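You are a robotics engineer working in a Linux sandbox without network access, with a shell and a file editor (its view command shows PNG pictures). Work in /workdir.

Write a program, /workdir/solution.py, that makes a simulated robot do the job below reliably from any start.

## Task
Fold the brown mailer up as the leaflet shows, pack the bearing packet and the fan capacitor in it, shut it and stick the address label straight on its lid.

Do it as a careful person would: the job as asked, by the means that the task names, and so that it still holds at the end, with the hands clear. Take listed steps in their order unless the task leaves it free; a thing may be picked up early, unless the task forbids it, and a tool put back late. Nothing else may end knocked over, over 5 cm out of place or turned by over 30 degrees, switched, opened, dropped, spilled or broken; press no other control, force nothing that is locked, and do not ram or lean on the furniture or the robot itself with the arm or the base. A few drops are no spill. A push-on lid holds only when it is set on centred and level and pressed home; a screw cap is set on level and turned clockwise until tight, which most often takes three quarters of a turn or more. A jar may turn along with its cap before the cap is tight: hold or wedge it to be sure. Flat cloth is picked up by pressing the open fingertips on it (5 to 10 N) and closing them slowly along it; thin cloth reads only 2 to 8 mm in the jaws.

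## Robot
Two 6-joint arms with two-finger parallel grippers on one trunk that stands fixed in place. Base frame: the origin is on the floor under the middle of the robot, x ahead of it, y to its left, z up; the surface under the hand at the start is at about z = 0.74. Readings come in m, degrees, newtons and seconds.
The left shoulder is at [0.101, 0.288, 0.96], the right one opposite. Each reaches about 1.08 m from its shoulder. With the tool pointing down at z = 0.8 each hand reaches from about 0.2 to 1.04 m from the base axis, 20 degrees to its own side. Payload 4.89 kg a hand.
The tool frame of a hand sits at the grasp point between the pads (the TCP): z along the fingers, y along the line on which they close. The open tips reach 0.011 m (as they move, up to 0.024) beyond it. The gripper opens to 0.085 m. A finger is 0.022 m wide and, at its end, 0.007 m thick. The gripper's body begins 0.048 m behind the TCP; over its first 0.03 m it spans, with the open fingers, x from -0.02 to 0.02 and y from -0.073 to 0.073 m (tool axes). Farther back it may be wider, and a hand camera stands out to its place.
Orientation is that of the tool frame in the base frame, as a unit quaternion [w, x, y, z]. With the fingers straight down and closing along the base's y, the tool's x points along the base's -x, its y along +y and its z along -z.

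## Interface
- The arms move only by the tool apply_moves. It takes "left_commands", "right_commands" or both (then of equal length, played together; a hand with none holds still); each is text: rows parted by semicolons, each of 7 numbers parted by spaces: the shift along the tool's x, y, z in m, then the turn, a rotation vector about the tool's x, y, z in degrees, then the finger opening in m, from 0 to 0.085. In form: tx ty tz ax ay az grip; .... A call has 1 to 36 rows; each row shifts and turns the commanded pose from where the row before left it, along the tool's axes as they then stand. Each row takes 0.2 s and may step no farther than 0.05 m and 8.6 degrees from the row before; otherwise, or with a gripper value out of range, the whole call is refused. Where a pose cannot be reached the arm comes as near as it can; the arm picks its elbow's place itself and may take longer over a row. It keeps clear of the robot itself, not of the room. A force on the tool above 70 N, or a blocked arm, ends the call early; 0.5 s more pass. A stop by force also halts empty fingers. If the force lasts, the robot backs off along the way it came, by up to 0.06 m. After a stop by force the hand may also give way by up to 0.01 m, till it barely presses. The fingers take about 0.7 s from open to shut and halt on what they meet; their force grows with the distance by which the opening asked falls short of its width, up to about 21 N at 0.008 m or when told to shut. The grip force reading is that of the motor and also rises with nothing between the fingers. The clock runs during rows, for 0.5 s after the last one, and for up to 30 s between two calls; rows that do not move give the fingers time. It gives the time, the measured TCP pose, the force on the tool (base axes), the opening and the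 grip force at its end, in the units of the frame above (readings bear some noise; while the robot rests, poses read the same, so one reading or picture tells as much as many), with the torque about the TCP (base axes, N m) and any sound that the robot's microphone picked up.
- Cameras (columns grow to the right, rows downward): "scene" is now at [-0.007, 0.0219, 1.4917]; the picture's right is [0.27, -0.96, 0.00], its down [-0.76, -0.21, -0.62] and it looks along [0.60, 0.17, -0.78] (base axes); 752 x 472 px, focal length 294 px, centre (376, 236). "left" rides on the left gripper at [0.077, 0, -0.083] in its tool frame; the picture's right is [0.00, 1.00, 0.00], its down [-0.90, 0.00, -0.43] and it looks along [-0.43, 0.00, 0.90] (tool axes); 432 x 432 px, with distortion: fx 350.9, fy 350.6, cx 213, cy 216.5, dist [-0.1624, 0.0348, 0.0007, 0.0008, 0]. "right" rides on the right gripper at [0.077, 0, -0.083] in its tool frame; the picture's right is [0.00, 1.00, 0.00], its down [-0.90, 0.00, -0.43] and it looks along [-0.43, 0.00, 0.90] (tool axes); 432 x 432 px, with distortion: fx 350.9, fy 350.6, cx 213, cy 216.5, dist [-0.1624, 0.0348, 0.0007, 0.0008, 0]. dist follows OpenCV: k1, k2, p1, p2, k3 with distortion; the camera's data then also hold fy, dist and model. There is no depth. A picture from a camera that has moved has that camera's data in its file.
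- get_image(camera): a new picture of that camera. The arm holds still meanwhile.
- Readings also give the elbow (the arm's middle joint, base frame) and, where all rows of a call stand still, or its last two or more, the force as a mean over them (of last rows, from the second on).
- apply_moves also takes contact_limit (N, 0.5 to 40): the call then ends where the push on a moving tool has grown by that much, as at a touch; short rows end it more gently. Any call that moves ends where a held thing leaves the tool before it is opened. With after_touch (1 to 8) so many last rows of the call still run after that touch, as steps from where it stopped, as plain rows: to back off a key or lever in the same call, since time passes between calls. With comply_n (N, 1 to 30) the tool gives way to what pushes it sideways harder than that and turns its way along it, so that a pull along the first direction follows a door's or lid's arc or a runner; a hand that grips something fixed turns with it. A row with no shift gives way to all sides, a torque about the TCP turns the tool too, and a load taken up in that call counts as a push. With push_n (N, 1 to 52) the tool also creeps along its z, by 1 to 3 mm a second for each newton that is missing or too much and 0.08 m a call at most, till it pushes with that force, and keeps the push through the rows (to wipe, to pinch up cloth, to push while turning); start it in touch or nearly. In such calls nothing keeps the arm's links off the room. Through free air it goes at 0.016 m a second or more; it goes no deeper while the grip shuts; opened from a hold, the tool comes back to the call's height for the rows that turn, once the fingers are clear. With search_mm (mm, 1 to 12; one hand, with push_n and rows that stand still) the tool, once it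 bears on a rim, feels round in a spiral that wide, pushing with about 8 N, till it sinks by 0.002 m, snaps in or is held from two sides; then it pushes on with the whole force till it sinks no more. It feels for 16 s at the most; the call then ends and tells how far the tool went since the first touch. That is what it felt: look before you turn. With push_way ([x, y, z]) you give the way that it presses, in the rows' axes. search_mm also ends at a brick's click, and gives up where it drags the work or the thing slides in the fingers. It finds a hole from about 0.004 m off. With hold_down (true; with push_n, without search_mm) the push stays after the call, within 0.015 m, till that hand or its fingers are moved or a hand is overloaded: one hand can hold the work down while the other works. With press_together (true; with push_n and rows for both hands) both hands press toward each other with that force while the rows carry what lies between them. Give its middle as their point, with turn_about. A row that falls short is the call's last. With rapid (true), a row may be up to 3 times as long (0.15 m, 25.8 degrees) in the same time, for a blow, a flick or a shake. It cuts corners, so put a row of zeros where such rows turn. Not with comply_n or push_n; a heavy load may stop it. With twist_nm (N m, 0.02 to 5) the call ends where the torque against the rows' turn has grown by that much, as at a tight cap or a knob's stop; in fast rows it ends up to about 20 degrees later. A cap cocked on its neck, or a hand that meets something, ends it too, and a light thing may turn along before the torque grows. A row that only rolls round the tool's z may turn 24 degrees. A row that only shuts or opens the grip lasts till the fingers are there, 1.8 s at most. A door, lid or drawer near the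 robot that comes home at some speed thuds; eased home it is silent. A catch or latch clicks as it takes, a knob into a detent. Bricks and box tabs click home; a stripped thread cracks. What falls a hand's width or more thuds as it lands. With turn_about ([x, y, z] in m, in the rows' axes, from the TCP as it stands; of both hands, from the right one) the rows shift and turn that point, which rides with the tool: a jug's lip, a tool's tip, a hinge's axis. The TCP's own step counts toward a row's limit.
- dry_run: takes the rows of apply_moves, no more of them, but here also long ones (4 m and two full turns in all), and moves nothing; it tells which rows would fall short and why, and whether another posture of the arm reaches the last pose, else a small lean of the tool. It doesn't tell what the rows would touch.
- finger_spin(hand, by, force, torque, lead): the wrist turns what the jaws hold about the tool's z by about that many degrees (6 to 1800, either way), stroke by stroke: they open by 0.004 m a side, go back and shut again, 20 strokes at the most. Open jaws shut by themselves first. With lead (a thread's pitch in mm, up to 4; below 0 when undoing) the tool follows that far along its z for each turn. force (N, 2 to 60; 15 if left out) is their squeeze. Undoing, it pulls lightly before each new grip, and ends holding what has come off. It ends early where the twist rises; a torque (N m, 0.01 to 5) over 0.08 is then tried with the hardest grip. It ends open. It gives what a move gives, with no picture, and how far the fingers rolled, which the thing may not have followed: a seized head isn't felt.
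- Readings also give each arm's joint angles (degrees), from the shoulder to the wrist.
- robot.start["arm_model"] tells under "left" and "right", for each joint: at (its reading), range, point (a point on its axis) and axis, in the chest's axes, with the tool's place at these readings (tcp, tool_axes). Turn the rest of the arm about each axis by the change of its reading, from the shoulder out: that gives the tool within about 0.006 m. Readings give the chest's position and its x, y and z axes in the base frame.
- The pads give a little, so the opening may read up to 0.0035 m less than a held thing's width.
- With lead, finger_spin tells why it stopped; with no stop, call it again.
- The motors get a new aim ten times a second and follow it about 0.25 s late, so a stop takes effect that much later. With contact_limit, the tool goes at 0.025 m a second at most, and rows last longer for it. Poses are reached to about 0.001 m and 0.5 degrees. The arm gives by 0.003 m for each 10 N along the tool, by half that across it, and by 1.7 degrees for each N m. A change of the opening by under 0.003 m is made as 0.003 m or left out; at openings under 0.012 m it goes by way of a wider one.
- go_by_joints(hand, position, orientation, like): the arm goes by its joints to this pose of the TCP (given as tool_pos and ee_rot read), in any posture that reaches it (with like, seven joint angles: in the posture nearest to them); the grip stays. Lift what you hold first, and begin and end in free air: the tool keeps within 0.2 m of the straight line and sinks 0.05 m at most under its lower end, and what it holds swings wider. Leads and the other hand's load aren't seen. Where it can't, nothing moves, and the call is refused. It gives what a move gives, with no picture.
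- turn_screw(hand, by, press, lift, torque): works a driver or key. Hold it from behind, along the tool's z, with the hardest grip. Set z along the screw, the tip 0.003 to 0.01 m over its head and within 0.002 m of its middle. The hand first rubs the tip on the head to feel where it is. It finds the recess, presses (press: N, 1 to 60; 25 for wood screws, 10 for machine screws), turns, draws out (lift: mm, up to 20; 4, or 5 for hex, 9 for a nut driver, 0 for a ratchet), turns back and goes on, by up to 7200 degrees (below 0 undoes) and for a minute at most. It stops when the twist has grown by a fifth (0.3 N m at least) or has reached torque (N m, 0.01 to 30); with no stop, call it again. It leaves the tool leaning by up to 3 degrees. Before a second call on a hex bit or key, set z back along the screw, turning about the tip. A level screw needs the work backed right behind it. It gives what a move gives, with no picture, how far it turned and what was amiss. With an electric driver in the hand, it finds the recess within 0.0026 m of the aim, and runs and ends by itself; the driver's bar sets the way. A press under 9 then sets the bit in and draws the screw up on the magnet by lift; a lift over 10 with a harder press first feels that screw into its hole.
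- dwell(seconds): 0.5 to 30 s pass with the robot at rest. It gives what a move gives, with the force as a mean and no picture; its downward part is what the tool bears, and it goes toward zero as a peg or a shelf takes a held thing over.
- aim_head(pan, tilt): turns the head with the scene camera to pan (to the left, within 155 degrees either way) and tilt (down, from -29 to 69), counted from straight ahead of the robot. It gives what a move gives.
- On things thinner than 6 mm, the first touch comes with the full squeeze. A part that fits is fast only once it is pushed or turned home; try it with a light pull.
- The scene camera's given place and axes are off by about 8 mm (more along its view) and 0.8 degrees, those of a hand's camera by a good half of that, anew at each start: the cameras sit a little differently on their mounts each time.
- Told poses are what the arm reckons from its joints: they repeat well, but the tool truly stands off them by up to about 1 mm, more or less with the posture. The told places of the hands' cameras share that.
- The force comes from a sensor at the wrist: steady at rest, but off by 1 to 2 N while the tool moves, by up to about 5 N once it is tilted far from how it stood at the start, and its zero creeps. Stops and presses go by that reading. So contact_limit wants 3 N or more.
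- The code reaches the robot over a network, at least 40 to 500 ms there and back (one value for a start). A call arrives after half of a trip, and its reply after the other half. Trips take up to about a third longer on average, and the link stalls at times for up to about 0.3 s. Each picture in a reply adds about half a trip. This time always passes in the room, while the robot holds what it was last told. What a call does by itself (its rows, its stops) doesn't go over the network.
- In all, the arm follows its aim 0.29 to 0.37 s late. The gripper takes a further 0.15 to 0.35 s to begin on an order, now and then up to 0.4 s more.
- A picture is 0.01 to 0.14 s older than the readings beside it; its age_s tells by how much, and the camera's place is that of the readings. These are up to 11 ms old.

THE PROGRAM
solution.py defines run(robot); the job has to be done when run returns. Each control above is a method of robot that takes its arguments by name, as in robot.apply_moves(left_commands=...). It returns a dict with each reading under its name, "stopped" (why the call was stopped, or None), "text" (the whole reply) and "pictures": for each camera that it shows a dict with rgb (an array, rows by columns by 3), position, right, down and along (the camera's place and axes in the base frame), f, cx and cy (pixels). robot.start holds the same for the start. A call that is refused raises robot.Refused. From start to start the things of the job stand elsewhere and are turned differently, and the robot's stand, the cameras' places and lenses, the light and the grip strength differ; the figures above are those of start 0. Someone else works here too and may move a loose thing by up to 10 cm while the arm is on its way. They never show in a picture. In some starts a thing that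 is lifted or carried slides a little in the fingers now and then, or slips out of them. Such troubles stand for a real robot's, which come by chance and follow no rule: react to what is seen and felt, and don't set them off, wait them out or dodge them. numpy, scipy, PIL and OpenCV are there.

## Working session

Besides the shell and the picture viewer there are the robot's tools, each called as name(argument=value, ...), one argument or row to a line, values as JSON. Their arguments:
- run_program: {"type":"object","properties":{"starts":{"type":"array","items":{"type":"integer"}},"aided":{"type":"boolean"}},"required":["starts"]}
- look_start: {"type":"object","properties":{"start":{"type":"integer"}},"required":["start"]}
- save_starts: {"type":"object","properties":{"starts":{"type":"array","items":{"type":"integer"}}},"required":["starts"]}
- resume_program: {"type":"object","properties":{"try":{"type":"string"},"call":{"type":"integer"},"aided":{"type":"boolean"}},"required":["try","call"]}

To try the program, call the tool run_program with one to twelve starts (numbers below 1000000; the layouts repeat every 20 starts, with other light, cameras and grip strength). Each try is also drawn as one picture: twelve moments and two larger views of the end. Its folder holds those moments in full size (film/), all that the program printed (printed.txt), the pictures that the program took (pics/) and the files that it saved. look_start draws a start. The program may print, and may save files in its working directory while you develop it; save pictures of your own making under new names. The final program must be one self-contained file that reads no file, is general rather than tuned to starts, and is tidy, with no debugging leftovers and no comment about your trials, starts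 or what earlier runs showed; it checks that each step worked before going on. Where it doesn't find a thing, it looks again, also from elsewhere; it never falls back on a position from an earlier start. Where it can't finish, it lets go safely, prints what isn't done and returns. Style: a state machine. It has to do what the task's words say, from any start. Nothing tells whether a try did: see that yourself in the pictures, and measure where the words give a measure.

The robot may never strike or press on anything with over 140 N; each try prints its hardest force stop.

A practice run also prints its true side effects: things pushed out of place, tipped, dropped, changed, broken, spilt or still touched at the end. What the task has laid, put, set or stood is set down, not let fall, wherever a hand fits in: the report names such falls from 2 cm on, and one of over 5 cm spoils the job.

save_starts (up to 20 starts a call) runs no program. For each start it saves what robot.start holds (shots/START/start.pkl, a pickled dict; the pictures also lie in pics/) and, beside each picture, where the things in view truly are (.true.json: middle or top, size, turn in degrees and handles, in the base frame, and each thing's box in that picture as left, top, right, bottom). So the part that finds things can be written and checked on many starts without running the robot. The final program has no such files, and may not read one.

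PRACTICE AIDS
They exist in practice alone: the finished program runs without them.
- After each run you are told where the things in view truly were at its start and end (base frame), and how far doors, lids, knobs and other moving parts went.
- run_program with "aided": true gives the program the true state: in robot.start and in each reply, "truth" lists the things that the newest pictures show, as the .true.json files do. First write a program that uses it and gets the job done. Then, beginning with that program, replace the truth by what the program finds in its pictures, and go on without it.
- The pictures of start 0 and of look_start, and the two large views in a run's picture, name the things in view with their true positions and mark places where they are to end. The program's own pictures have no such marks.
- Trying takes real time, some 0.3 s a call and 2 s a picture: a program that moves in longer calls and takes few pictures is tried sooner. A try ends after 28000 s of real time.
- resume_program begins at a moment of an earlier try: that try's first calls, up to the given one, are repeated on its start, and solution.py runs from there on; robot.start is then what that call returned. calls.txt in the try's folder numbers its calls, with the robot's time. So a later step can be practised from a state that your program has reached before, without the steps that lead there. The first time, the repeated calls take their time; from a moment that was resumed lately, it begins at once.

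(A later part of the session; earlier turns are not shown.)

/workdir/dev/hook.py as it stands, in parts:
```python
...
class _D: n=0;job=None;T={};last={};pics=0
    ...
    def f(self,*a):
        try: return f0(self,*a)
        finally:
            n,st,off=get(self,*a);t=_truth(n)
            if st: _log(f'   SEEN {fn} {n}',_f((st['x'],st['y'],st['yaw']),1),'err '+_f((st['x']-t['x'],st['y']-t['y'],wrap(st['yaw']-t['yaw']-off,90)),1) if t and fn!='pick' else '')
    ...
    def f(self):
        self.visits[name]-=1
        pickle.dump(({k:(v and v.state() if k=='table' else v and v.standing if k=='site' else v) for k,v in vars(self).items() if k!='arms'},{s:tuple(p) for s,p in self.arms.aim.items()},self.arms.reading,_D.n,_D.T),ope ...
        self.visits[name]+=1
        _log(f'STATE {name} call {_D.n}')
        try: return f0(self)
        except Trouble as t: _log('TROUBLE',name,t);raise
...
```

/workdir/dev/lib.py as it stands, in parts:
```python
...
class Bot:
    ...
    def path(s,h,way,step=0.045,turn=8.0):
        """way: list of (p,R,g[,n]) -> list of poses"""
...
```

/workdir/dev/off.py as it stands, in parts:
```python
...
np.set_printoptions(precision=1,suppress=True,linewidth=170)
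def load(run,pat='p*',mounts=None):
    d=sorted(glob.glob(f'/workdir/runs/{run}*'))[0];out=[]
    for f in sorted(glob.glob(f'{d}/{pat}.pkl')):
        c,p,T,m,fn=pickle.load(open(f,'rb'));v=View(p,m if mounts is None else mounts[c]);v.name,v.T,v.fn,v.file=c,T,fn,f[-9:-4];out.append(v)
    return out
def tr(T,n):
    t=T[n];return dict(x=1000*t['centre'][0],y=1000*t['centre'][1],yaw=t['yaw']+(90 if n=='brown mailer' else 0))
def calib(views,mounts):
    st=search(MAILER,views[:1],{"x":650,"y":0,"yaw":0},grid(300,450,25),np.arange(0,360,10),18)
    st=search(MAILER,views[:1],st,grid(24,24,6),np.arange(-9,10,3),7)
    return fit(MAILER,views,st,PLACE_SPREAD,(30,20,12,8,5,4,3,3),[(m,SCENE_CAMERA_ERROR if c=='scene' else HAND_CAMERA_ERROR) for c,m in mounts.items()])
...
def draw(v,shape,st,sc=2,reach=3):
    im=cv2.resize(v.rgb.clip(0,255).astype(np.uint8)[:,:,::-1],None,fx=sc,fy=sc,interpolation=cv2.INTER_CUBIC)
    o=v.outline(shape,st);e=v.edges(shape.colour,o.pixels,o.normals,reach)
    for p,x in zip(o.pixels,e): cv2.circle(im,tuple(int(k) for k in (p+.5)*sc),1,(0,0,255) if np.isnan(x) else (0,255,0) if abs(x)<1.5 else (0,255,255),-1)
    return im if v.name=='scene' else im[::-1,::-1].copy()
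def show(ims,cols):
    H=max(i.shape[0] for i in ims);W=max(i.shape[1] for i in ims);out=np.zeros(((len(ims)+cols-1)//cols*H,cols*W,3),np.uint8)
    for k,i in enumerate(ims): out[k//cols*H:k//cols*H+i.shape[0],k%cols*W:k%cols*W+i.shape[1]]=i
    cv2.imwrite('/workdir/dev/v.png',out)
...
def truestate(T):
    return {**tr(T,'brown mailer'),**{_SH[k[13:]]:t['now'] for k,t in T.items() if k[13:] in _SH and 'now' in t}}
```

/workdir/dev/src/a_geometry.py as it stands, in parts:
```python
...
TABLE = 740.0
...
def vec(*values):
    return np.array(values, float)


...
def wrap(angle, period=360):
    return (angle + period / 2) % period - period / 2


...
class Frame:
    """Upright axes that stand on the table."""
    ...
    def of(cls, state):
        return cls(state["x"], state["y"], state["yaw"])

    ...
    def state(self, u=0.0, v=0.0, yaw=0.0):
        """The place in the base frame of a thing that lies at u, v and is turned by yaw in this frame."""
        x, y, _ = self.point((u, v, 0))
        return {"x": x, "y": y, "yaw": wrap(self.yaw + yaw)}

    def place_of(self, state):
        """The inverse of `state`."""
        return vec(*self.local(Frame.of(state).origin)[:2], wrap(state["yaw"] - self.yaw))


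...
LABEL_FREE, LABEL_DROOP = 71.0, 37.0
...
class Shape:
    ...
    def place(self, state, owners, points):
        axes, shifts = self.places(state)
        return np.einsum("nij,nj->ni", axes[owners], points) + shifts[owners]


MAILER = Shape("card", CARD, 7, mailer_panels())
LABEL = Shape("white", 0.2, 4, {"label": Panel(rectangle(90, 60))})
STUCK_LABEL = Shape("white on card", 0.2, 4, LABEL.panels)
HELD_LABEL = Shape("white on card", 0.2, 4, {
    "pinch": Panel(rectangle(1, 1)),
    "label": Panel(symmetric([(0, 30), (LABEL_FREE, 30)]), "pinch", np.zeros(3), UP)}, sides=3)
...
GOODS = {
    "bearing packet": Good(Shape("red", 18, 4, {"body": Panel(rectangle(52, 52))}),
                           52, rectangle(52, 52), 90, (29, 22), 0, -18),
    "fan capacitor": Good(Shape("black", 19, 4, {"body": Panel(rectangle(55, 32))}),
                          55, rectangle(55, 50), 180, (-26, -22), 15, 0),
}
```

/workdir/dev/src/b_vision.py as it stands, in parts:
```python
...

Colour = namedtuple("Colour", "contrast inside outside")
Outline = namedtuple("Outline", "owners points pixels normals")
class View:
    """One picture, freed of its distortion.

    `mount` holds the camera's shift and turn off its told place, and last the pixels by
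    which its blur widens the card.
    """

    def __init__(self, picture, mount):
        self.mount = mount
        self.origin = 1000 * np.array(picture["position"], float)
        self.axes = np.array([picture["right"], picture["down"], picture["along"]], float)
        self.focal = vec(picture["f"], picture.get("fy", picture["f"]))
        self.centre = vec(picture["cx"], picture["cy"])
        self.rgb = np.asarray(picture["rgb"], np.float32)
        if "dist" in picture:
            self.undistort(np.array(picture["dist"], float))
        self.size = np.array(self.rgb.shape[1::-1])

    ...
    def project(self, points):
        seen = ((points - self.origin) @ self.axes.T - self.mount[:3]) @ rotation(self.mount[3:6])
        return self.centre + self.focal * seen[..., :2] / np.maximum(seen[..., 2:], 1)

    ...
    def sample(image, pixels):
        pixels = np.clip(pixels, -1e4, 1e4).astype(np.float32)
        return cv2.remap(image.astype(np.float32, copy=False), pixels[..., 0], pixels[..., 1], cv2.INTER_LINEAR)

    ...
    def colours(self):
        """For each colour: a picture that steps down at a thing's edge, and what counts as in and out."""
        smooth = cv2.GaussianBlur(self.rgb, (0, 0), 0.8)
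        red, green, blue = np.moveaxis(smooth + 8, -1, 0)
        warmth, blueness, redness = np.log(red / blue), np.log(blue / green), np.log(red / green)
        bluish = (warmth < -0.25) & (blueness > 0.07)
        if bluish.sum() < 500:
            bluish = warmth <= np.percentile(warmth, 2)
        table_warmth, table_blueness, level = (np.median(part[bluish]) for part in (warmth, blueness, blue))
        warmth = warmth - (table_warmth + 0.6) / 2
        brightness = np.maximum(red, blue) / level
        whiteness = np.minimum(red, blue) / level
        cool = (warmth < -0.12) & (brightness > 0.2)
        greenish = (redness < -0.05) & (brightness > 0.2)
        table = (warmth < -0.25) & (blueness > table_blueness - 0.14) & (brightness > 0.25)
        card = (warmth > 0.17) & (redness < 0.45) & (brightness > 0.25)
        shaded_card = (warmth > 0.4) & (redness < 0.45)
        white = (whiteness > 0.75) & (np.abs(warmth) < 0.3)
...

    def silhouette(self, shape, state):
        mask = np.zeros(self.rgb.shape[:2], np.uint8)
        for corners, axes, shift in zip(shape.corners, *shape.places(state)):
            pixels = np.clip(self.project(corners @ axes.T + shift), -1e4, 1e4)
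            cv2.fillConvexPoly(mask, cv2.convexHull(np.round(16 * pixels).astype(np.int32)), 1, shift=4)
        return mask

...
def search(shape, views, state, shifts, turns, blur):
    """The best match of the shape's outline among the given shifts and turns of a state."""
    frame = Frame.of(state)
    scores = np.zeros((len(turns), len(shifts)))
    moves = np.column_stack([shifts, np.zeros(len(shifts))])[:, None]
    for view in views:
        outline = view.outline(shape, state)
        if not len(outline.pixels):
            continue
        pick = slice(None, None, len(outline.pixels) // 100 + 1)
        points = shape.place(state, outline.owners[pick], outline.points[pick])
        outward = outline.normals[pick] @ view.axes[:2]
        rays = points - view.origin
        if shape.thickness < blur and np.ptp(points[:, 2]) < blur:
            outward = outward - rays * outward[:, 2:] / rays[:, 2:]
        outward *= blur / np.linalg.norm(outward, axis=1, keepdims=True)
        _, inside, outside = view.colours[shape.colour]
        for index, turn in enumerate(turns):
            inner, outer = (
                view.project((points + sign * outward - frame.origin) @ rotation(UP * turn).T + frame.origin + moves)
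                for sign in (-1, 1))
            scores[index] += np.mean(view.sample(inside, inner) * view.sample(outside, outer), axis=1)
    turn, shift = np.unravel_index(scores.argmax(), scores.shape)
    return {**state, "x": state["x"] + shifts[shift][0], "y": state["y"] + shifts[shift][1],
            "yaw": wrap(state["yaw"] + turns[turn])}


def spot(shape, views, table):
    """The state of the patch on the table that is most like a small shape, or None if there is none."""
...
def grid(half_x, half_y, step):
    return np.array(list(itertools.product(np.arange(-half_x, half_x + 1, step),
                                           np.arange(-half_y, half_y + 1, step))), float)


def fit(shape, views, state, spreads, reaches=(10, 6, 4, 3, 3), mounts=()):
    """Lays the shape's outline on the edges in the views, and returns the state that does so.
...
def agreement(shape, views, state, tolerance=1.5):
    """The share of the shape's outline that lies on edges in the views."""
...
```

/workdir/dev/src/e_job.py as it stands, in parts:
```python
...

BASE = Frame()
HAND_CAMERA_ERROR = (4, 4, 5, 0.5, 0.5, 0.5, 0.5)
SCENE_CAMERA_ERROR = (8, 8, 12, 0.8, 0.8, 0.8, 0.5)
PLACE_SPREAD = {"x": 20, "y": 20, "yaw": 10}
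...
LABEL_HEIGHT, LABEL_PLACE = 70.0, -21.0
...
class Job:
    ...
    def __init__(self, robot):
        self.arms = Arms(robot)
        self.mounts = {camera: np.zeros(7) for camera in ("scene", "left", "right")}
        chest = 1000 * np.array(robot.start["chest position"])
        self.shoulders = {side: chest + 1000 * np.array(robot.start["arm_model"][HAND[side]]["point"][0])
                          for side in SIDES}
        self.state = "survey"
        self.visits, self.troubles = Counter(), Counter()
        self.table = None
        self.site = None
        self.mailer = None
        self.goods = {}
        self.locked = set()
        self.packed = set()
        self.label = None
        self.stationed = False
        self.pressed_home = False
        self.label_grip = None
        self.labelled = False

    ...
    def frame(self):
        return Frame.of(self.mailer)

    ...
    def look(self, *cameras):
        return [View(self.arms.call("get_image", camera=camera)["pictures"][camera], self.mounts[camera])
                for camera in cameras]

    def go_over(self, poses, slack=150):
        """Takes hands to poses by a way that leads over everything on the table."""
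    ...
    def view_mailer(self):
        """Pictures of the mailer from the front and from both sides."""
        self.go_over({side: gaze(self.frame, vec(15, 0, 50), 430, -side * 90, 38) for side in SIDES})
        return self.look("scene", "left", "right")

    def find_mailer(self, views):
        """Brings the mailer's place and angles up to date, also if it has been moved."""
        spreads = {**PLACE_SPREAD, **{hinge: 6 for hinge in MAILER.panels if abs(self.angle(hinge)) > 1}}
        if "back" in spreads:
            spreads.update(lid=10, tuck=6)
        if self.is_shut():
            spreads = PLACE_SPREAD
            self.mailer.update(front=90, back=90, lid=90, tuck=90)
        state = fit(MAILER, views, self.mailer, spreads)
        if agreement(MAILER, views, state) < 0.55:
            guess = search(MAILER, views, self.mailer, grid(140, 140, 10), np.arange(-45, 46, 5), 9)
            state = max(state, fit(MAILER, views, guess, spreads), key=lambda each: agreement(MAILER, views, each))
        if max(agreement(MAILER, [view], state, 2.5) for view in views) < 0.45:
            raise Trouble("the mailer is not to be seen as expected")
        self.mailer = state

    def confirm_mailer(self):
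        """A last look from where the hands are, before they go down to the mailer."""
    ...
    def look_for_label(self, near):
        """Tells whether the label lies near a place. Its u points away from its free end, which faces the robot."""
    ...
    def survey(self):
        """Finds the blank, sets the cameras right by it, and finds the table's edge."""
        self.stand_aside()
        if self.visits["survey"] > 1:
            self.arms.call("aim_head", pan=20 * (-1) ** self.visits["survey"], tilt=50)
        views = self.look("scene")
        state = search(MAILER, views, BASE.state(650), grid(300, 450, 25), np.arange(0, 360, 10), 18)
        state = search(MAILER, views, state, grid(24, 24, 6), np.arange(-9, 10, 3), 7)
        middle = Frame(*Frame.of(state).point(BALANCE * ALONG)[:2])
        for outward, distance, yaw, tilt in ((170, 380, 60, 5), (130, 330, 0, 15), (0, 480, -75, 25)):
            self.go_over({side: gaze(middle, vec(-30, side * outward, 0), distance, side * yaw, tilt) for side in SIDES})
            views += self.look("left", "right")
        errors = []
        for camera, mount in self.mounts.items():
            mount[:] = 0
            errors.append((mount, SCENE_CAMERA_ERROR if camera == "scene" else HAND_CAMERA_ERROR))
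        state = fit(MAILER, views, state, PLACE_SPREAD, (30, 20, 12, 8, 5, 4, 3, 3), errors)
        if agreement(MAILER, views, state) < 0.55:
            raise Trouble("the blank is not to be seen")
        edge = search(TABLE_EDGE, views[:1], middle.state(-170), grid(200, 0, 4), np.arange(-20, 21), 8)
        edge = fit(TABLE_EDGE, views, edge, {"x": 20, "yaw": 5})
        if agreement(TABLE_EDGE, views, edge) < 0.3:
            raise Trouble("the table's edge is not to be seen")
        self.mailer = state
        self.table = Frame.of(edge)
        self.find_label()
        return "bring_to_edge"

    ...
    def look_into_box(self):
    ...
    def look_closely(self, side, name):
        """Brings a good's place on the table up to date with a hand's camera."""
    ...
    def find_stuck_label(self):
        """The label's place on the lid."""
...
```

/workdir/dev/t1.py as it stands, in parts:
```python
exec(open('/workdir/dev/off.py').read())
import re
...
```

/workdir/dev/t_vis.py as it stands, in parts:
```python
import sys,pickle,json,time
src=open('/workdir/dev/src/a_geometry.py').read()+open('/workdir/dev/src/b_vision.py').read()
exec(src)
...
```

```bash
cd /workdir; python3 - <<'E'
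def rep(a,b,n=1):
    global s
    assert s.count(a)==n,(a,s.count(a));s=s.replace(a,b)
p='dev/src/b_vision.py';s=open(p).read()
rep('''    """One picture, freed of its distortion.

    `mount` holds the camera's shift and turn off its told place, and last the pixels by
    which its blur widens the card.
    """

    def __init__(self, picture, mount):''','''    """One picture, freed of its distortion and its colour cast.

    `mount` holds the camera's shift and turn off its told place, and last the pixels by
    which its blur widens the card. `gain` holds a factor for each colour.
    """

    def __init__(self, picture, mount, gain):''')
rep('''np.asarray(picture["rgb"], np.float32)''','''np.asarray(picture["rgb"] * gain, np.float32)''')
a=s.index("    frame = Frame.of(state)\n    scores = np.zeros((len(turns)");b=s.index("    turn, shift = np.unravel_index")
s=s[:a]+'''    scores = np.zeros((len(turns), len(shifts)))
    moves = np.column_stack([shifts, np.zeros(len(shifts))])[:, None]
    for view, (index, turn) in itertools.product(views, enumerate(turns)):
        turned = {**state, "yaw": state["yaw"] + turn}
        outline = view.outline(shape, turned)
        if not len(outline.pixels):
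            continue
        pick = slice(None, None, len(outline.pixels) // 100 + 1)
        points = shape.place(turned, outline.owners[pick], outline.points[pick])
        outward = outline.normals[pick] @ view.axes[:2]
        rays = points - view.origin
        if shape.thickness < blur and np.ptp(points[:, 2]) < blur:
            outward = outward - rays * outward[:, 2:] / rays[:, 2:]
        outward *= blur / np.linalg.norm(outward, axis=1, keepdims=True)
        _, inside, outside = view.colours[shape.colour]
        inner, outer = (view.project(points + sign * outward + moves) for sign in (-1, 1))
        scores[index] += np.mean(view.sample(inside, inner) * view.sample(outside, outer), axis=1)
'''+s[b:]
s+='''

def colour_gain(views, blank):
    """The factors that give the flat blank its true colour in these views."""
    pixels = np.vstack([view.rgb[(view.silhouette(MAILER, blank) > 0) & view.colours["card"].inside] for view in views])
    return CARD_COLOUR / np.median(pixels, axis=0) if len(pixels) > 200 else np.ones(3)
'''
rep('''Colour = namedtuple(''','''CARD_COLOUR = vec(145, 123, 87)
Colour = namedtuple(''')
open(p,'w').write(s)
p='dev/src/e_job.py';s=open(p).read()
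rep('''        self.mounts = {camera: np.zeros(7) for camera in ("scene", "left", "right")}
''','''        self.mounts = {camera: np.zeros(7) for camera in CAMERAS}
        self.gains = {camera: np.ones(3) for camera in CAMERAS}
''')
rep('''BASE = Frame()
''','''BASE = Frame()
CAMERAS = ("scene", "left", "right")
''')
rep('''["pictures"][camera], self.mounts[camera])
''','''["pictures"][camera], self.mounts[camera],
                     self.gains[camera]) for camera in cameras]
''')
rep('''cameras]
                for camera in cameras]
''','''cameras]
''')
s=s.replace('self.look("scene", "left", "right")','self.look(*CAMERAS)')
rep('''        self.mailer = state
        self.table = Frame.of(edge)
''','''        for camera, mount in self.mounts.items():
            self.gains[camera] *= colour_gain([view for view in views if view.mount is mount], state)
        self.mailer = state
        self.table = Frame.of(edge)
''')
open(p,'w').write(s)
p='dev/off.py';s=open(p).read()
rep('''def load(run,pat='p*',mounts=None):
    d=sorted(glob.glob(f'/workdir/runs/{run}*'))[0];out=[]
''','''_GN={}
def gains(d):
    if d not in _GN:
        fs=sorted(glob.glob(f'{d}/p*.pkl'));L=[pickle.load(open(f,'rb')) for f in fs[:9]];G={c:np.ones(3) for c in CAMERAS}
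        if L[0][4]=='survey':
            S=[l for l in L if l[4]=='survey'];T={}
            for l in S: T.update(l[2])
            if 'brown mailer' in T: st=tr(T,'brown mailer')
            else: st=calib([View(l[1],np.zeros(7),np.ones(3)) for l in S],{})
            G={c:colour_gain([View(l[1],np.zeros(7),np.ones(3)) for l in S if l[0]==c],st) for c in CAMERAS}
        _GN[d]=G
    return _GN[d]
def load(run,pat='p*',mounts=None,fn_=None):
    d=f'/workdir/runs/{run}' if os.path.isdir(f'/workdir/runs/{run}') else sorted(glob.glob(f'/workdir/runs/{run}*'))[0];out=[]
''')
rep('''pickle.load(open(f,'rb'));v=View(p,m if mounts is None else mounts[c]);''','''pickle.load(open(f,'rb'))
        if fn_ and fn not in fn_: continue
        v=View(p,m if mounts is None else mounts[c],gains(d)[c]);v.run=run;''')
open(p,'w').write(s)
E
cat > dev/tv.py <<'E'
"""offline check of the detectors on the pictures of aided runs: tv.py what run..."""
exec(open('/workdir/dev/off.py').read())
class Mock(Job):
    def __init__(s,views):
        s.views=views;s.goods={};s.packed=set();s.shoulders={1:vec(101,288,960),-1:vec(101,-288,960)};s.pressed_home=False
    def look(s,*c): return s.views
    def go_over(s,*a,**k): pass
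    def stand_aside(s,*a): pass
    def view_mailer(s): return s.views
    def find_mailer(s,v): pass
def runs(pats): return [os.path.basename(d) for p in pats for d in sorted(glob.glob(f'/workdir/runs/{p}*'))]
def e3(st,t,per): return '%.0f,%.0f,%.0f'%(st['x']-t['x'],st['y']-t['y'],wrap(st['yaw']-t['yaw'],per))
if __name__=='__main__':
  what=sys.argv[1];rng=np.random.default_rng(0)
  for run in runs(sys.argv[2:]):
    out=[]
    if what=='close':
        for v in load(run,fn_=('look_closely',)):
            ns=[n for n in GOODS if n in v.T]
            n=min(ns,key=lambda n:np.linalg.norm(v.project(vec(*v.T[n]['centre'])*1000)-v.centre));t=tr(v.T,n)
            if np.linalg.norm(v.project(vec(*v.T[n]['centre'])*1000)-v.centre)>80: continue
            j=Mock([v]);j.goods[n]={'x':t['x']+rng.normal()*8,'y':t['y']+rng.normal()*8,'yaw':rng.uniform(0,180)}
            try: j.look_closely(1,n);out.append(f"{n[:3]} {e3(j.goods[n],t,GOODS[n].period)} a{agreement(GOODS[n].shape,[v],j.goods[n],2.5):.2f}")
            except Trouble: out.append(f'{n[:3]} {v.file} FAIL')
    if what=='box':
        for v in load(run,fn_=('look_into_box',)):
            j=Mock([v]);j.mailer=truestate(v.T);j.look_into_box();o=v.file
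            for n in GOODS:
                t=tr(v.T,n);ins=np.abs(j.frame.place_of(t)[:2]).max()<70
                if ins!=(n in j.packed): o+=f' {n[:3]} WRONG'
                elif ins: o+=f" {n[:3]} {e3(j.goods[n],t,GOODS[n].period)} a{agreement(GOODS[n].shape,[v],j.goods[n],2.5):.2f}"
            out.append(o)
    if what=='stuck':
        vs=load(run,fn_=('view_mailer',))
        for k in range(0,len(vs),3):
            v=vs[k+2];t=tr(v.T,'address label');m=truestate(v.T);t['yaw']+=90
            if np.hypot(t['x']-m['x'],t['y']-m['y'])>60: continue
            j=Mock(vs[k:k+3]);j.mailer=m
            try: st=j.find_stuck_label();out.append(e3(st,t,180)+' a%.2f,%.2f'%tuple(agreement(STUCK_LABEL,[w],st,2.5) for w in vs[k+1:k+3]))
            except Trouble: out.append(f'{v.file} FAIL')
    if what=='label':
        for v in load(run,fn_=('look_for_label',)):
            if 'address label' not in v.T: continue
            t=tr(v.T,'address label');t['yaw']+=90;j=Mock([v]);seen=np.linalg.norm(v.project(vec(*v.T['address label']['centre'])*1000)-v.centre)
            if seen>150: continue
            ok=j.look_for_label({'x':t['x']+rng.normal()*30,'y':t['y']+rng.normal()*30,'yaw':0})
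            out.append(e3(j.label,t,180)+' a%.2f'%agreement(LABEL,[v],j.label,2) if ok else f'{v.file} FAIL')
    if what=='spot':
        for v in load(run,fn_=('find_good','survey_site')):
            if v.name!='scene': continue
            m=truestate(v.T);k=int(run.split('start')[1])%20
            table=Frame([400,450,350,450,550,500,350,550,500,550,550,450,400,500,450,500,550,400,450,450][k],0,0)
            for n in GOODS:
                if n not in v.T: continue
                t=tr(v.T,n);st=spot(GOODS[n].shape,[v],table);ins=np.abs(Frame.of(m).place_of(t)[:2]).max()<70
                d=st and np.hypot(st['x']-t['x'],st['y']-t['y'])
                out.append('' if ins else f'{n[0]}:{v.file}none' if st is None else f'{d:.0f}' if d<20 else f'{n[0]}:{v.file}FAR')
    if out: print(run,' | '.join(o for o in out if o))
E
for w in close box stuck label spot; do (python3 dev/tv.py $w 054 057 069 > /tmp/$w.txt 2>&1 &) ; done; sleep 100; for w in close box stuck label spot; do echo $w; cut -c1-200 /tmp/$w.txt; done
```

```text
close
054_start0 bea -0,1,0 a1.00 | bea -0,-0,-0 a1.00 | fan -1,-3,0 a0.98
054_start2 fan -4,-3,-1 a0.95 | bea -0,-1,-1 a1.00 | fan -2,-2,-2 a0.91
054_start6 bea 1,0,-0 a0.98
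054_start7 fan 3,-3,-0 a0.98 | fan 3,-3,0 a0.98
057_start0 bea -0,0,0 a1.00 | bea -1,1,0 a1.00 | fan -1,-3,-0 a0.91
057_start5 bea -1,-1,0 a0.98 | fan 2,1,0 a0.89
057_start6 bea 1,0,-0 a1.00
069_start10 bea -1,-2,-0 a0.88 | fan 3,-1,1 a0.57
069_start11 bea -0,-1,-0 a1.00 | fan -3,-1,-0 a1.00
069_start12 bea -1,-0,0 a0.98 | fan -2,3,-0 a1.00
069_start13 bea -0,-1,0 a1.00 | bea -0,-1,-0 a0.98 | fan 6,-0,-0 a0.73
069_start14 bea 0,-1,-1 a0.98 | bea 0,-0,-0 a1.00 | bea 1,0,-0 a0.56 | fan -1,-3,-0 a0.80
069_start8 fan -3,-3,-0 a0.52 | fan -4,-3,-0 a0.50 | bea -0,-1,-0 a1.00 | bea -0,-2,-0 a1.00 | fan -4,-2,-0 a0.95
box
054_start0 p0219 | p0243 bea -1,-0,-0 a0.87 | p0269 bea -1,-0,-0 a0.62 fan 4,1,1 a0.55
054_start2 p0256 bea -1,-2,-0 a0.71 | p0282 bea -1,-2,-0 a0.77 fan WRONG | p0296 bea -1,-2,-0 a0.77 fan -4,-1,1 a0.50
054_start7 p0233 bea -1,-1,-0 a0.54 | p0259 bea -1,-1,0 a0.44 fan 3,-1,1 a0.66
057_start0 p0193 | p0219 bea -1,0,0 a0.81 | p0245 bea -1,0,0 a0.71 fan 4,0,-1 a0.77
057_start5 p0213 bea -1,-1,1 a0.88 | p0239 bea -2,-1,0 a0.75 fan 3,1,1 a0.60
057_start8 p0209 | p0226 | p0243 | p0260
069_start10 p0234 bea -0,-1,0 a0.54 | p0260 bea -2,-1,-0 a0.38 fan 3,-2,2 a0.50
069_start11 p0234 bea -0,-2,0 a0.73 | p0260 bea -1,-1,-0 a0.67 fan -4,0,0 a0.45
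069_start12 p0270 bea -1,-1,-0 a0.87 | p0296 bea -1,-1,-0 a0.71 fan -3,-1,-1 a0.55
069_start13 p0250 bea 0,-0,-0 a0.67 | p0276 bea -0,-1,-1 a0.60 fan 5,-0,0 a0.55
069_start14 p0288 bea 0,-2,-0 a0.44 | p0306 bea 0,-1,-0 a0.58 | p0332 bea -1,-1,-0 a0.40 fan -3,-1,0 a0.55
069_start8 p0263 bea -1,-2,0 a0.79 | p0289 bea -1,-1,0 a0.69 fan WRONG | p0303 bea -1,-1,-1 a0.73 fan -3,0,-0 a0.40
stuck
054_start0 -0,-2,2 a1.00,0.36 | -1,-2,2 a1.00,0.42 | -1,-2,2 a1.00,0.36
054_start2 0,-3,2 a0.76,0.96 | -1,-2,2 a0.72,0.97 | -1,-2,2 a0.73,0.93
054_start7 1,0,-0 a0.99,0.93 | 0,-0,0 a0.99,0.93 | 0,-0,0 a0.97,0.91
057_start0 -0,0,0 a0.99,0.97 | -0,-0,1 a0.99,0.96 | -0,-0,1 a0.95,0.93
057_start5 -0,-1,1 a0.89,0.93 | -0,-1,1 a0.80,0.92 | -0,-1,1 a0.95,0.92
069_start10 0,-1,1 a0.99,0.99 | -1,-1,1 a0.92,0.97 | -1,-1,1 a0.97,1.00
069_start11 0,-1,1 a0.99,0.91 | 1,-1,1 a0.97,0.92 | 1,-1,1 a0.99,0.92
069_start12 -0,-0,-0 a0.99,0.99 | 0,-1,1 a0.97,0.97 | -0,-1,1 a0.99,0.99
069_start13 1,0,1 a0.96,0.99 | 1,0,0 a0.97,0.97 | 1,0,1 a0.96,0.99
069_start14 1,-1,1 a0.70,0.99 | 1,-1,1 a0.74,0.97 | 1,-1,1 a0.76,0.97
069_start8 -0,1,-1 a0.93,0.27 | -0,1,-1 a0.93,0.30 | -0,1,-1 a0.92,0.18 | -0,1,-1 a0.93,0.24 | -0,1,-1 a0.84,0.36 | 0,1,-1 a0.86,0.41 | -0,1,-1 a0.89,0.39
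label
054_start0 -1,2,-0 a0.85 | -2,2,-0 a0.85
054_start2 -1,-0,-0 a0.86 | -1,0,-0 a0.85
054_start6 1,1,0 a0.84
054_start7 0,0,0 a0.85 | -0,0,0 a0.85
057_start0 -1,2,-0 a0.85 | -1,2,-0 a0.85
057_start1 -2,1,-1 a0.88
057_start5 1,-1,0 a0.86 | 0,0,0 a0.88
057_start6 1,1,-0 a0.82
057_start8 -0,0,-1 a0.88
057_start9 0,1,-0 a0.84
069_start10 -1,1,-0 a0.85 | -1,1,-0 a0.84
069_start11 -0,1,-0 a0.88 | -1,1,-0 a0.88
069_start12 0,-0,-0 a0.86 | -0,-0,-0 a0.85
069_start13 1,1,-0 a0.84 | 1,1,-1 a0.82
069_start14 0,0,-1 a0.86 | -1,0,-1 a0.86
069_start8 -0,0,-1 a0.86 | -1,0,-0 a0.86
spot
054_start0 b:p0013FAR | 5 | b:p0019FAR | 5 | b:p0196FAR | 5 | 2 | 5 | 5
054_start2 2 | 3 | 2 | 2 | 2 | 3 | 2 | 3 | 2 | 1 | 2 | 3 | 3
054_start6 1 | 7 | 1 | 7 | 3 | 11 | 3 | 9 | 3 | 2 | 3 | 7 | 3 | 3
054_start7 2 | 6 | 2 | 6 | 2 | 6 | 2 | 6 | 6
057_start0 b:p0013FAR | 5 | b:p0019FAR | 5 | b:p0177FAR | 5 | 3 | 1 | 5
057_start1 2 | 4 | 2 | 9 | 2 | 9 | 2 | 4 | 2 | 9 | 2 | 9 | 2 | 4 | 2 | 4 | 2 | 4 | 2 | 4 | 2 | 9 | 2 | 4
057_start5 2 | 4 | 1 | 4 | 2 | 4 | 1 | 4 | 4
057_start6 2 | 7 | 1 | 7 | 2 | 7 | 2 | 7 | 2 | 2 | 2 | 7 | 2 | 2 | 2 | 3 | 2 | 3 | 2 | 7 | 2 | 2 | 2 | 3 | 2 | 9
057_start8 1 | 16 | 1 | 14 | 2 | 14 | b:p0194none | 14 | b:p0198none | 9 | b:p0211none | 12 | b:p0215none | 17 | b:p0228none | 14 | b:p0232none | 14 | b:p0245none | 12 | b:p0249none | 14 | b:p0262none
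057_start9 0 | 6 | 0 | 2 | 0 | 5 | 0 | 6 | 0 | 2 | 0 | 6 | 0 | 2 | 0 | 9 | 0 | 6 | 0 | 5 | 0 | 6 | 0 | 6 | 0 | 2
069_start10 3 | 6 | 3 | 6 | 3 | 6 | 3 | 6 | 6
069_start11 1 | 9 | 1 | 9 | 1 | 4 | 1 | 11 | 4
069_start12 1 | 5 | 1 | 5 | 1 | 5 | 1 | 5 | 1 | 5 | 5
069_start13 2 | 4 | 2 | 10 | 1 | 6 | 1 | 4 | 1 | 18 | f:p0252FAR
069_start14 2 | 8 | 2 | 10 | 3 | 4 | 3 | 9 | 3 | 8 | 3 | 7 | 6 | 8
069_start8 1 | 12 | 1 | 14 | 1 | 9 | 1 | 3 | 1 | 2 | 1 | 3 | 2
```

```bash
cd /workdir; cat > /tmp/v.py <<'E'
exec(open('/workdir/dev/off.py').read())
def crop(run,p,n,shape=None,z=0,half=55,sc=3):
    v=load(run,p)[0];t={**tr(v.T,n),'z':z};shape=shape or GOODS[n].shape
    if n=='address label': t['yaw']+=90
    c=v.project(vec(t['x'],t['y'],TABLE+z+9)).astype(int)
    im=draw(v,shape,t,sc)[::-1,::-1];_,i,o=v.colours[shape.colour]
    m=cv2.resize(np.dstack([o*200,i*200,0*i]).astype(np.uint8),None,fx=sc,fy=sc,interpolation=cv2.INTER_NEAREST)
    sl=np.s_[max(0,(c[1]-half)*sc):(c[1]+half)*sc,max(0,(c[0]-half)*sc):(c[0]+half)*sc]
    return im[sl][::-1,::-1],m[sl][::-1,::-1]
if __name__=='__main__':
  f10=[v.file for v in load('069_start10',fn_=('look_closely',))][-1]
  C=[crop('069_start8','p0023','fan capacitor'),crop('069_start10',f10,'fan capacitor'),crop('054_start2','p0282','fan capacitor',z=3),crop('069_start8','p0289','fan capacitor',z=3),crop('069_start10','p0260','bearing packet',z=3)]
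  show([c[0] for c in C]+[c[1] for c in C],5)
E
python3 /tmp/v.py
```

```text
(no output)
```

View /workdir/dev/v.png

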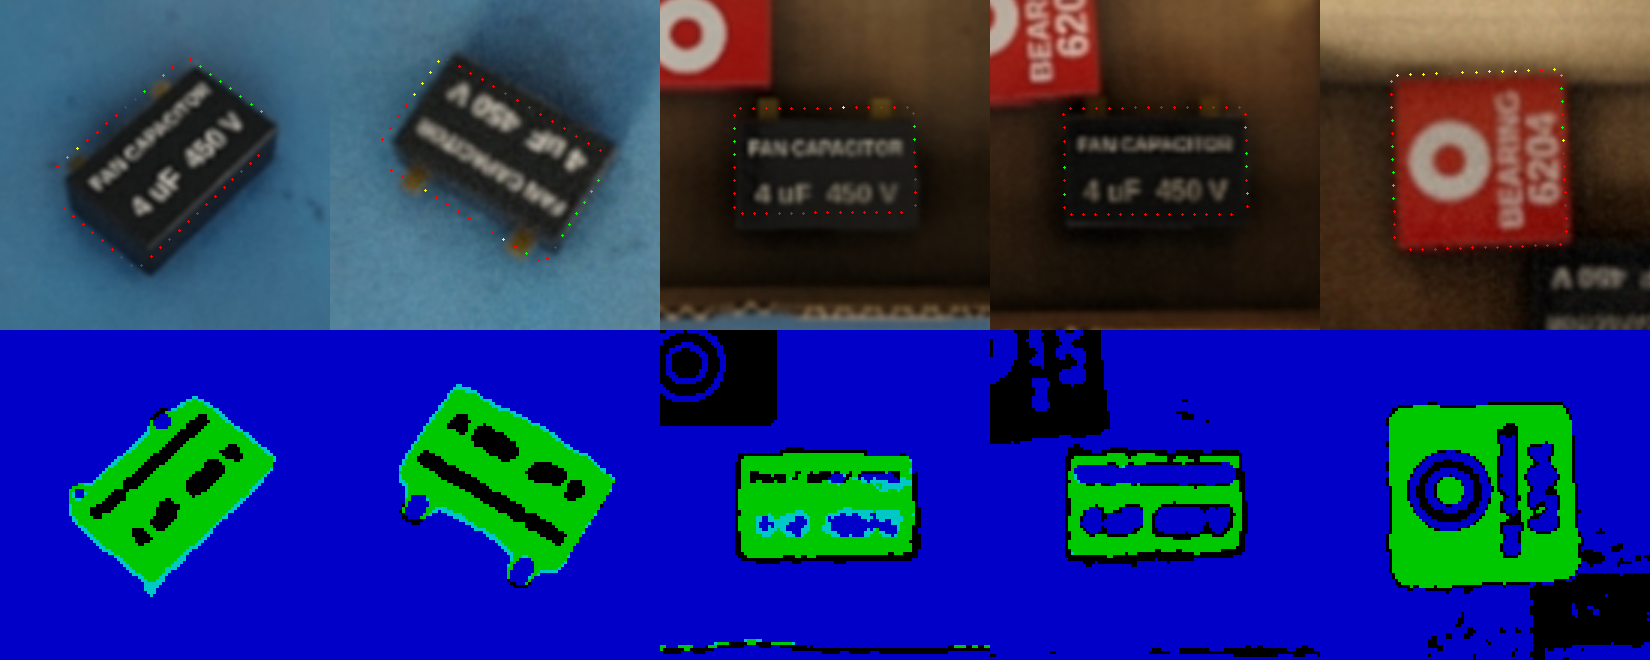

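```bash
cd /workdir; cat > /tmp/v2.py <<'E'
exec(open('/tmp/v.py').read().split("if __name__")[0])
C=[crop('069_start8','p0381','address label',STUCK_LABEL,63),crop('054_start0',load('054_start0',fn_=('view_mailer',))[-1].file,'address label',STUCK_LABEL,63)]
def whole(v,col,sl,sc):
    _,i,o=v.colours[col];f=lambda a:cv2.resize(np.ascontiguousarray(a[sl]),None,fx=sc,fy=sc,interpolation=cv2.INTER_NEAREST)[::(1 if v.name=='scene' else -1),::(1 if v.name=='scene' else -1)]
    return f(v.rgb.clip(0,255).astype(np.uint8)[:,:,::-1]),f(np.dstack([o*200,i*200,0*i]).astype(np.uint8))
C.append(whole(load('069_start13','p0344')[0],'white on card',np.s_[170:335,135:300],2))
for r,p,n in(('054_start0','p0013','bearing packet'),('069_start13','p0252','fan capacitor')):
    v=load(r,p)[0];t=tr(v.T,n);c=v.project(vec(t['x'],t['y'],750)).astype(int);st=spot(GOODS[n].shape,[v],Frame(400 if r[-1]=='0' else 500,0,0));print(t,st,c,v.project(vec(st['x'],st['y'],750)))
    C.append(whole(v,GOODS[n].shape.colour,np.s_[c[1]-82:c[1]+83,c[0]-82:c[0]+83],2))
show([c[0] for c in C]+[c[1] for c in C],5)
E
python3 /tmp/v2.py
```

```text
{'x': 679.0, 'y': 474.0, 'yaw': 154.0} {'x': np.float64(661.0), 'y': np.float64(449.0), 'yaw': np.float64(40.0)} [307 190] [312.1 195.4]
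{'x': 780.0, 'y': 321.0, 'yaw': 145.0} {'x': np.float64(768.0), 'y': np.float64(344.0), 'yaw': np.float64(110.0)} [305 199] [297.8 202. ]
```

View /workdir/dev/v.png

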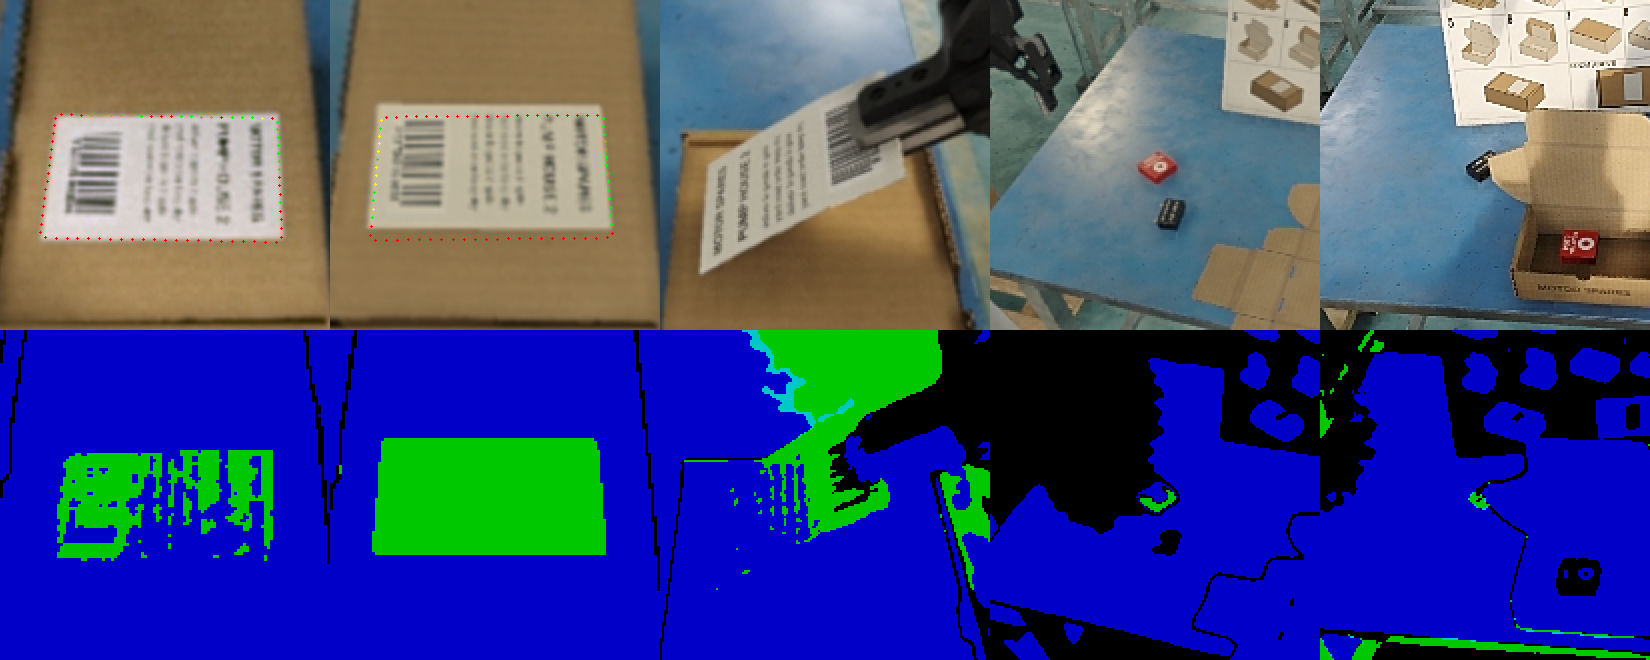

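```bash
cd /workdir; python3 - <<'E'
def rep(a,b,n=1):
    global s
    assert s.count(a)==n,(a,s.count(a));s=s.replace(a,b)
p='dev/src/b_vision.py';s=open(p).read()
a=s.index("        warmth = warmth - (table_warmth + 0.6) / 2");b=s.index("    def silhouette")
s=s[:a]+'''        brightness, whiteness = np.maximum(red, blue) / level, np.minimum(red, blue) / level
        brown = warmth - (table_warmth + 0.6) / 2
        cool = (brown < -0.12) & (brightness > 0.2)
        greenish = (redness < -0.05) & (brightness > 0.2)
        table = (brown < -0.25) & (blueness > table_blueness - 0.14) & (brightness > 0.25)
        card = (brown > 0.17) & (redness < 0.45) & (brightness > 0.25)
        ground = (warmth < -0.1) & (blueness > 0) & (brightness > 0.25) | (warmth > 0.33) & (redness < 0.5)
        white = (whiteness > 0.65) & (np.abs(warmth - 0.07) < 0.24)
        tint = (blue - green) / (level * (1 - np.exp(-table_blueness)))

        def printed(mask, around):
            """The colour of a thing whose print leaves gaps in it."""
            mask = cv2.morphologyEx(mask.astype(np.uint8), cv2.MORPH_CLOSE, np.ones((7, 7), np.uint8))
            return Colour(cv2.GaussianBlur(mask.astype(np.float32), (0, 0), 1), mask > 0, around & (mask == 0))

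        return {
            "table": Colour(tint / 2, table & (tint > 0.55), ~card & (tint < 0.55)),
            "ground": Colour(tint / 2, table & (warmth < table_warmth + 0.25), ~table),
            "card": Colour((red - np.exp(table_warmth) * blue) / level, card & ~greenish, cool | greenish),
            "red": printed((redness > 0.6) & (warmth > 0.5), ground),
            "black": printed((brightness < 0.55) & (np.abs(warmth + 0.1) < 0.3), ground),
            "white": Colour(whiteness, white, ~white & (cool | (brightness < 0.5)) & ~card),
            "white on card": printed(white, ground),
        }

'''+s[b:]
open(p,'w').write(s)
p='dev/tv.py';s=open(p).read()
rep("    if what=='spot':","""    if what=='held':
        for v in load(run,fn_=('look_at_held_label',)):
            frame=Frame.of(tr(v.T,'brown mailer'));pinch=vec(-15,LABEL_PLACE,130)
            hanging = {**frame.state(*pinch[:2]), "z": pinch[2], "pitch": LABEL_DROOP}
            st = search(HELD_LABEL, [v], hanging, grid(20, 20, 4), (0,), 4)
            st = fit(HELD_LABEL, [v], st, {"x": 10, "y": 10, "pitch": 5, "label": 10}, (20, 12, 8, 5, 4, 3))
            out.append(v.file+' %.1f,%.1f'%tuple(frame.place_of(st)[:2]-pinch[:2])+' p%.0f l%.1f a%.2f'%(st['pitch'],st['label'],agreement(HELD_LABEL,[v],st,2.5)))
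    if what=='spot':""")
open(p,'w').write(s)
E
cat > dev/tva <<'E'
#!/bin/bash
# tva "whats" runs...
cd /workdir; W=$1; shift; for w in $W; do python3 dev/tv.py $w "$@" > /tmp/$w.txt 2>&1 & done; wait; for w in $W; do echo "--- $w"; cut -c1-${C:-150} /tmp/$w.txt | sed 's/_start/_/'; done
E
chmod +x dev/tva; dev/tva "close box stuck held" 054 057 069; python3 dev/tv.py label 054 057 069 | grep -c FAIL;  python3 dev/tv.py spot 054 057 069 | grep "FAR\|none" | cut -c1-150
```

```text
--- close
054_0 bea 0,1,0 a1.00 | bea -0,0,-0 a1.00 | fan 0,-3,-0 a1.00
054_2 fan -3,-4,0 a0.75 | bea -0,-1,-1 a1.00 | fan -3,-2,1 a0.91
054_6 bea 1,0,-0 a1.00
054_7 fan 3,-3,-2 a0.86 | fan 3,-3,-1 a0.86
057_0 bea -0,0,1 a1.00 | bea -1,1,0 a1.00 | fan 1,-3,-1 a1.00
057_5 bea -1,-1,-0 a1.00 | fan 4,0,1 a0.73
057_6 bea 1,0,-0 a1.00
069_10 bea -0,-2,-0 a1.00 | fan 4,-2,1 a0.70
069_11 bea 0,-1,-0 a1.00 | fan -5,-1,-1 a0.80
069_12 bea -1,-0,0 a1.00 | fan -2,2,-0 a0.91
069_13 bea 1,-1,-0 a1.00 | bea 0,-1,-1 a1.00 | fan 4,2,0 a0.93
069_14 bea 0,-1,-1 a1.00 | bea 1,-0,-0 a1.00 | bea -1,-1,-0 a0.50 | fan -0,-2,0 a0.73
069_8 fan 4,-4,1 a0.55 | fan 4,-4,0 a0.57 | bea 1,-1,-0 a0.92 | bea 0,-2,-0 a1.00 | fan -2,-1,1 a0.89
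--- box
054_0 p0219 | p0243 bea -2,-1,-1 a0.85 | p0269 bea -1,1,-1 a0.98 fan 3,-1,-1 a0.75
054_2 p0256 bea -1,-1,0 a1.00 | p0282 bea -1,-1,-0 a1.00 fan -5,-1,0 a1.00 | p0296 bea -1,-1,-0 a0.88 fan -4,-0,1 a1.00
054_7 p0233 bea -0,-0,3 a0.81 | p0259 bea -1,-2,1 a0.75 fan 2,1,-0 a0.80
057_0 p0193 | p0219 bea -1,0,-0 a0.81 | p0245 bea -1,1,0 a0.88 fan 3,-1,-2 a0.86
057_5 p0213 bea -1,-1,0 a1.00 | p0239 bea -2,-0,-1 a0.86 fan 2,-0,0 a0.93
057_8 p0209 | p0226 | p0243 | p0260
069_10 p0234 bea 1,0,-0 a0.60 | p0260 bea -2,1,0 a0.71 fan 2,-1,-1 a0.84
069_11 p0234 bea -0,-3,1 a0.77 | p0260 bea -0,0,-1 a0.83 fan -4,-1,1 a0.84
069_12 p0270 bea -0,-2,0 a1.00 | p0296 bea -1,0,-0 a0.96 fan -4,-2,-0 a0.98
069_13 p0250 bea 2,1,-1 a0.62 | p0276 bea 1,0,-2 a0.69 fan 4,-1,2 a0.91
069_14 p0288 bea 2,0,-0 a0.60 | p0306 bea 2,0,-0 a0.65 | p0332 bea -1,0,-1 a0.75 fan -4,-1,1 a0.89
069_8 p0263 bea -1,-3,0 a0.94 | p0289 bea -1,-0,-0 a0.94 fan -4,-1,-0 a0.82 | p0303 bea -1,-0,-1 a0.92 fan -4,-2,0 a0.77
--- stuck
054_0 -0,-2,1 a1.00,0.39 | -1,-2,2 a1.00,0.53 | -1,-2,2 a1.00,0.36
054_2 0,-2,1 a0.74,1.00 | -1,-1,1 a0.78,1.00 | -1,-1,1 a0.78,1.00
054_7 1,0,-0 a1.00,1.00 | -0,0,-0 a1.00,1.00 | -0,0,-0 a1.00,1.00
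057_0 -1,-0,1 a1.00,1.00 | -0,-0,1 a0.99,1.00 | -0,-0,1 a0.95,1.00
057_5 -0,0,-0 a1.00,0.91 | -0,-0,0 a0.96,0.92 | -0,-1,0 a0.97,1.00
069_10 -0,-1,0 a0.91,1.00 | -1,-1,1 a0.89,1.00 | -1,-0,0 a1.00,1.00
069_11 0,-0,0 a0.95,1.00 | 1,-1,-0 a0.81,1.00 | 1,-1,0 a0.93,1.00
069_12 0,-0,-0 a1.00,1.00 | 0,0,-0 a1.00,1.00 | -0,1,-0 a1.00,0.88
069_13 1,0,1 a1.00,0.99 | 1,0,1 a1.00,0.99 | 0,0,1 a1.00,0.99
069_14 1,0,0 a0.89,1.00 | 1,-0,1 a0.78,1.00 | 1,0,0 a0.88,1.00
069_8 0,-0,1 a0.92,1.00 | 0,1,0 a1.00,0.91 | 0,0,0 a1.00,0.91 | 0,-0,1 a0.95,1.00 | -0,1,0 a1.00,0.93 | 0,-0,1 a0.97,1.00 | 0,1,0 a1.00,0.89
--- held
054_0 p0335 3.6,-0.3 p38 l0.4 a0.98
054_2 p0360 0.6,-0.8 p37 l0.8 a0.98
054_7 p0323 1.4,-4.2 p37 l0.6 a0.94
057_0 p0309 2.1,1.1 p38 l-0.7 a0.98
057_5 p0302 0.4,-2.5 p37 l0.5 a0.98
069_10 p0324 0.3,-5.0 p38 l0.6 a0.98
069_11 p0324 1.0,-2.9 p36 l1.0 a0.98
069_12 p0361 2.9,-1.6 p37 l-0.7 a0.94
069_13 p0340 1.7,-2.2 p37 l0.6 a0.98 | p0342 3.6,-1.3 p38 l0.5 a0.89 | p0344 3.6,-1.6 p38 l-0.2 a0.91
069_14 p0396 5.2,-0.8 p36 l0.6 a0.98
069_8 p0367 1.4,-1.2 p37 l-0.6 a0.96 | p0369 1.9,-0.3 p39 l-0.8 a0.91 | p0371 0.2,-1.8 p37 l-0.6 a0.94
0
054_start0 b:p0013FAR | 5 | b:p0019FAR | 5 | b:p0196FAR | 5 | 1 | 5 | 5
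057_start0 b:p0013FAR | 8 | b:p0019FAR | 8 | b:p0177FAR | 5 | 1 | 1 | 5
057_start8 2 | 18 | 2 | 15 | 2 | 15 | b:p0194none | 9 | b:p0198none | 9 | b:p0211none | 13 | 1 | 17 | b:p0228none | 13 | b:p0232none | 11 | b:p0245non
```

```bash
cd /workdir; cat > /tmp/v2.py <<'E'
exec(open('/tmp/v.py').read().split("if __name__")[0])
f=lambda r,k:[v.file for v in load(r,fn_=('look_closely',))][k]
C=[crop('069_start8','p0023','fan capacitor'),crop('069_start10',f('069_start10',-1),'fan capacitor'),crop('069_start14',f('069_start14',2),'bearing packet'),crop('069_start13','p0250','bearing packet',z=3)]
v=load('054_start0','p0013')[0];_,i,o=v.colours['red'];sl=np.s_[163:218,280:335]
g=lambda a:cv2.resize(np.ascontiguousarray(a[sl]),None,fx=6,fy=6,interpolation=cv2.INTER_NEAREST)
C.append((g(v.rgb.clip(0,255).astype(np.uint8)[:,:,::-1]),g(np.dstack([o*200,i*200,0*i]).astype(np.uint8))))
show([c[0] for c in C]+[c[1] for c in C],5)
E
python3 /tmp/v2.py; grep -A12 "SEEN look_closely bearing" runs/069_start14/log.txt | grep -v pic | cut -c1-170 | sed -n 14,32p
```

```text
--
   SEEN look_closely bearing packet 566.7,-73.8,-1.7 err 0.7,0.2,-0.7
TROUBLE pack stopped in row 7 (right hand): the force on the tool changed by as much as was asked; the commanded pose now lies on the row's line, as far along as the tool
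#297 [581] loosen:841 l:-65.2,615.8,290.6 F=-0,-0,-1 w=85.0 r:29.7,23.1,28.1 F=-1,0,-1 w=84.7 | lid=-1
#298 [582] loosen:842 l:-65.7,615.7,320.3 F=0,-0,-0 w=85.0 r:29.3,23.0,57.9 F=-1,0,-1 w=84.7
#299 [586] stand_aside:882 l:-65.1,616.0,290.3 F=-0,-0,-0 w=85.0 r:-51.0,-424.3,291.0 F=0,0,-1 w=84.7
STATE inspect call 299
#300 [590] view_mailer:892 l:13.6,168.1,315.2 F=0,1,-1 w=85.0 r:15.1,-169.1,313.2 F=-1,1,-1 w=84.7
```

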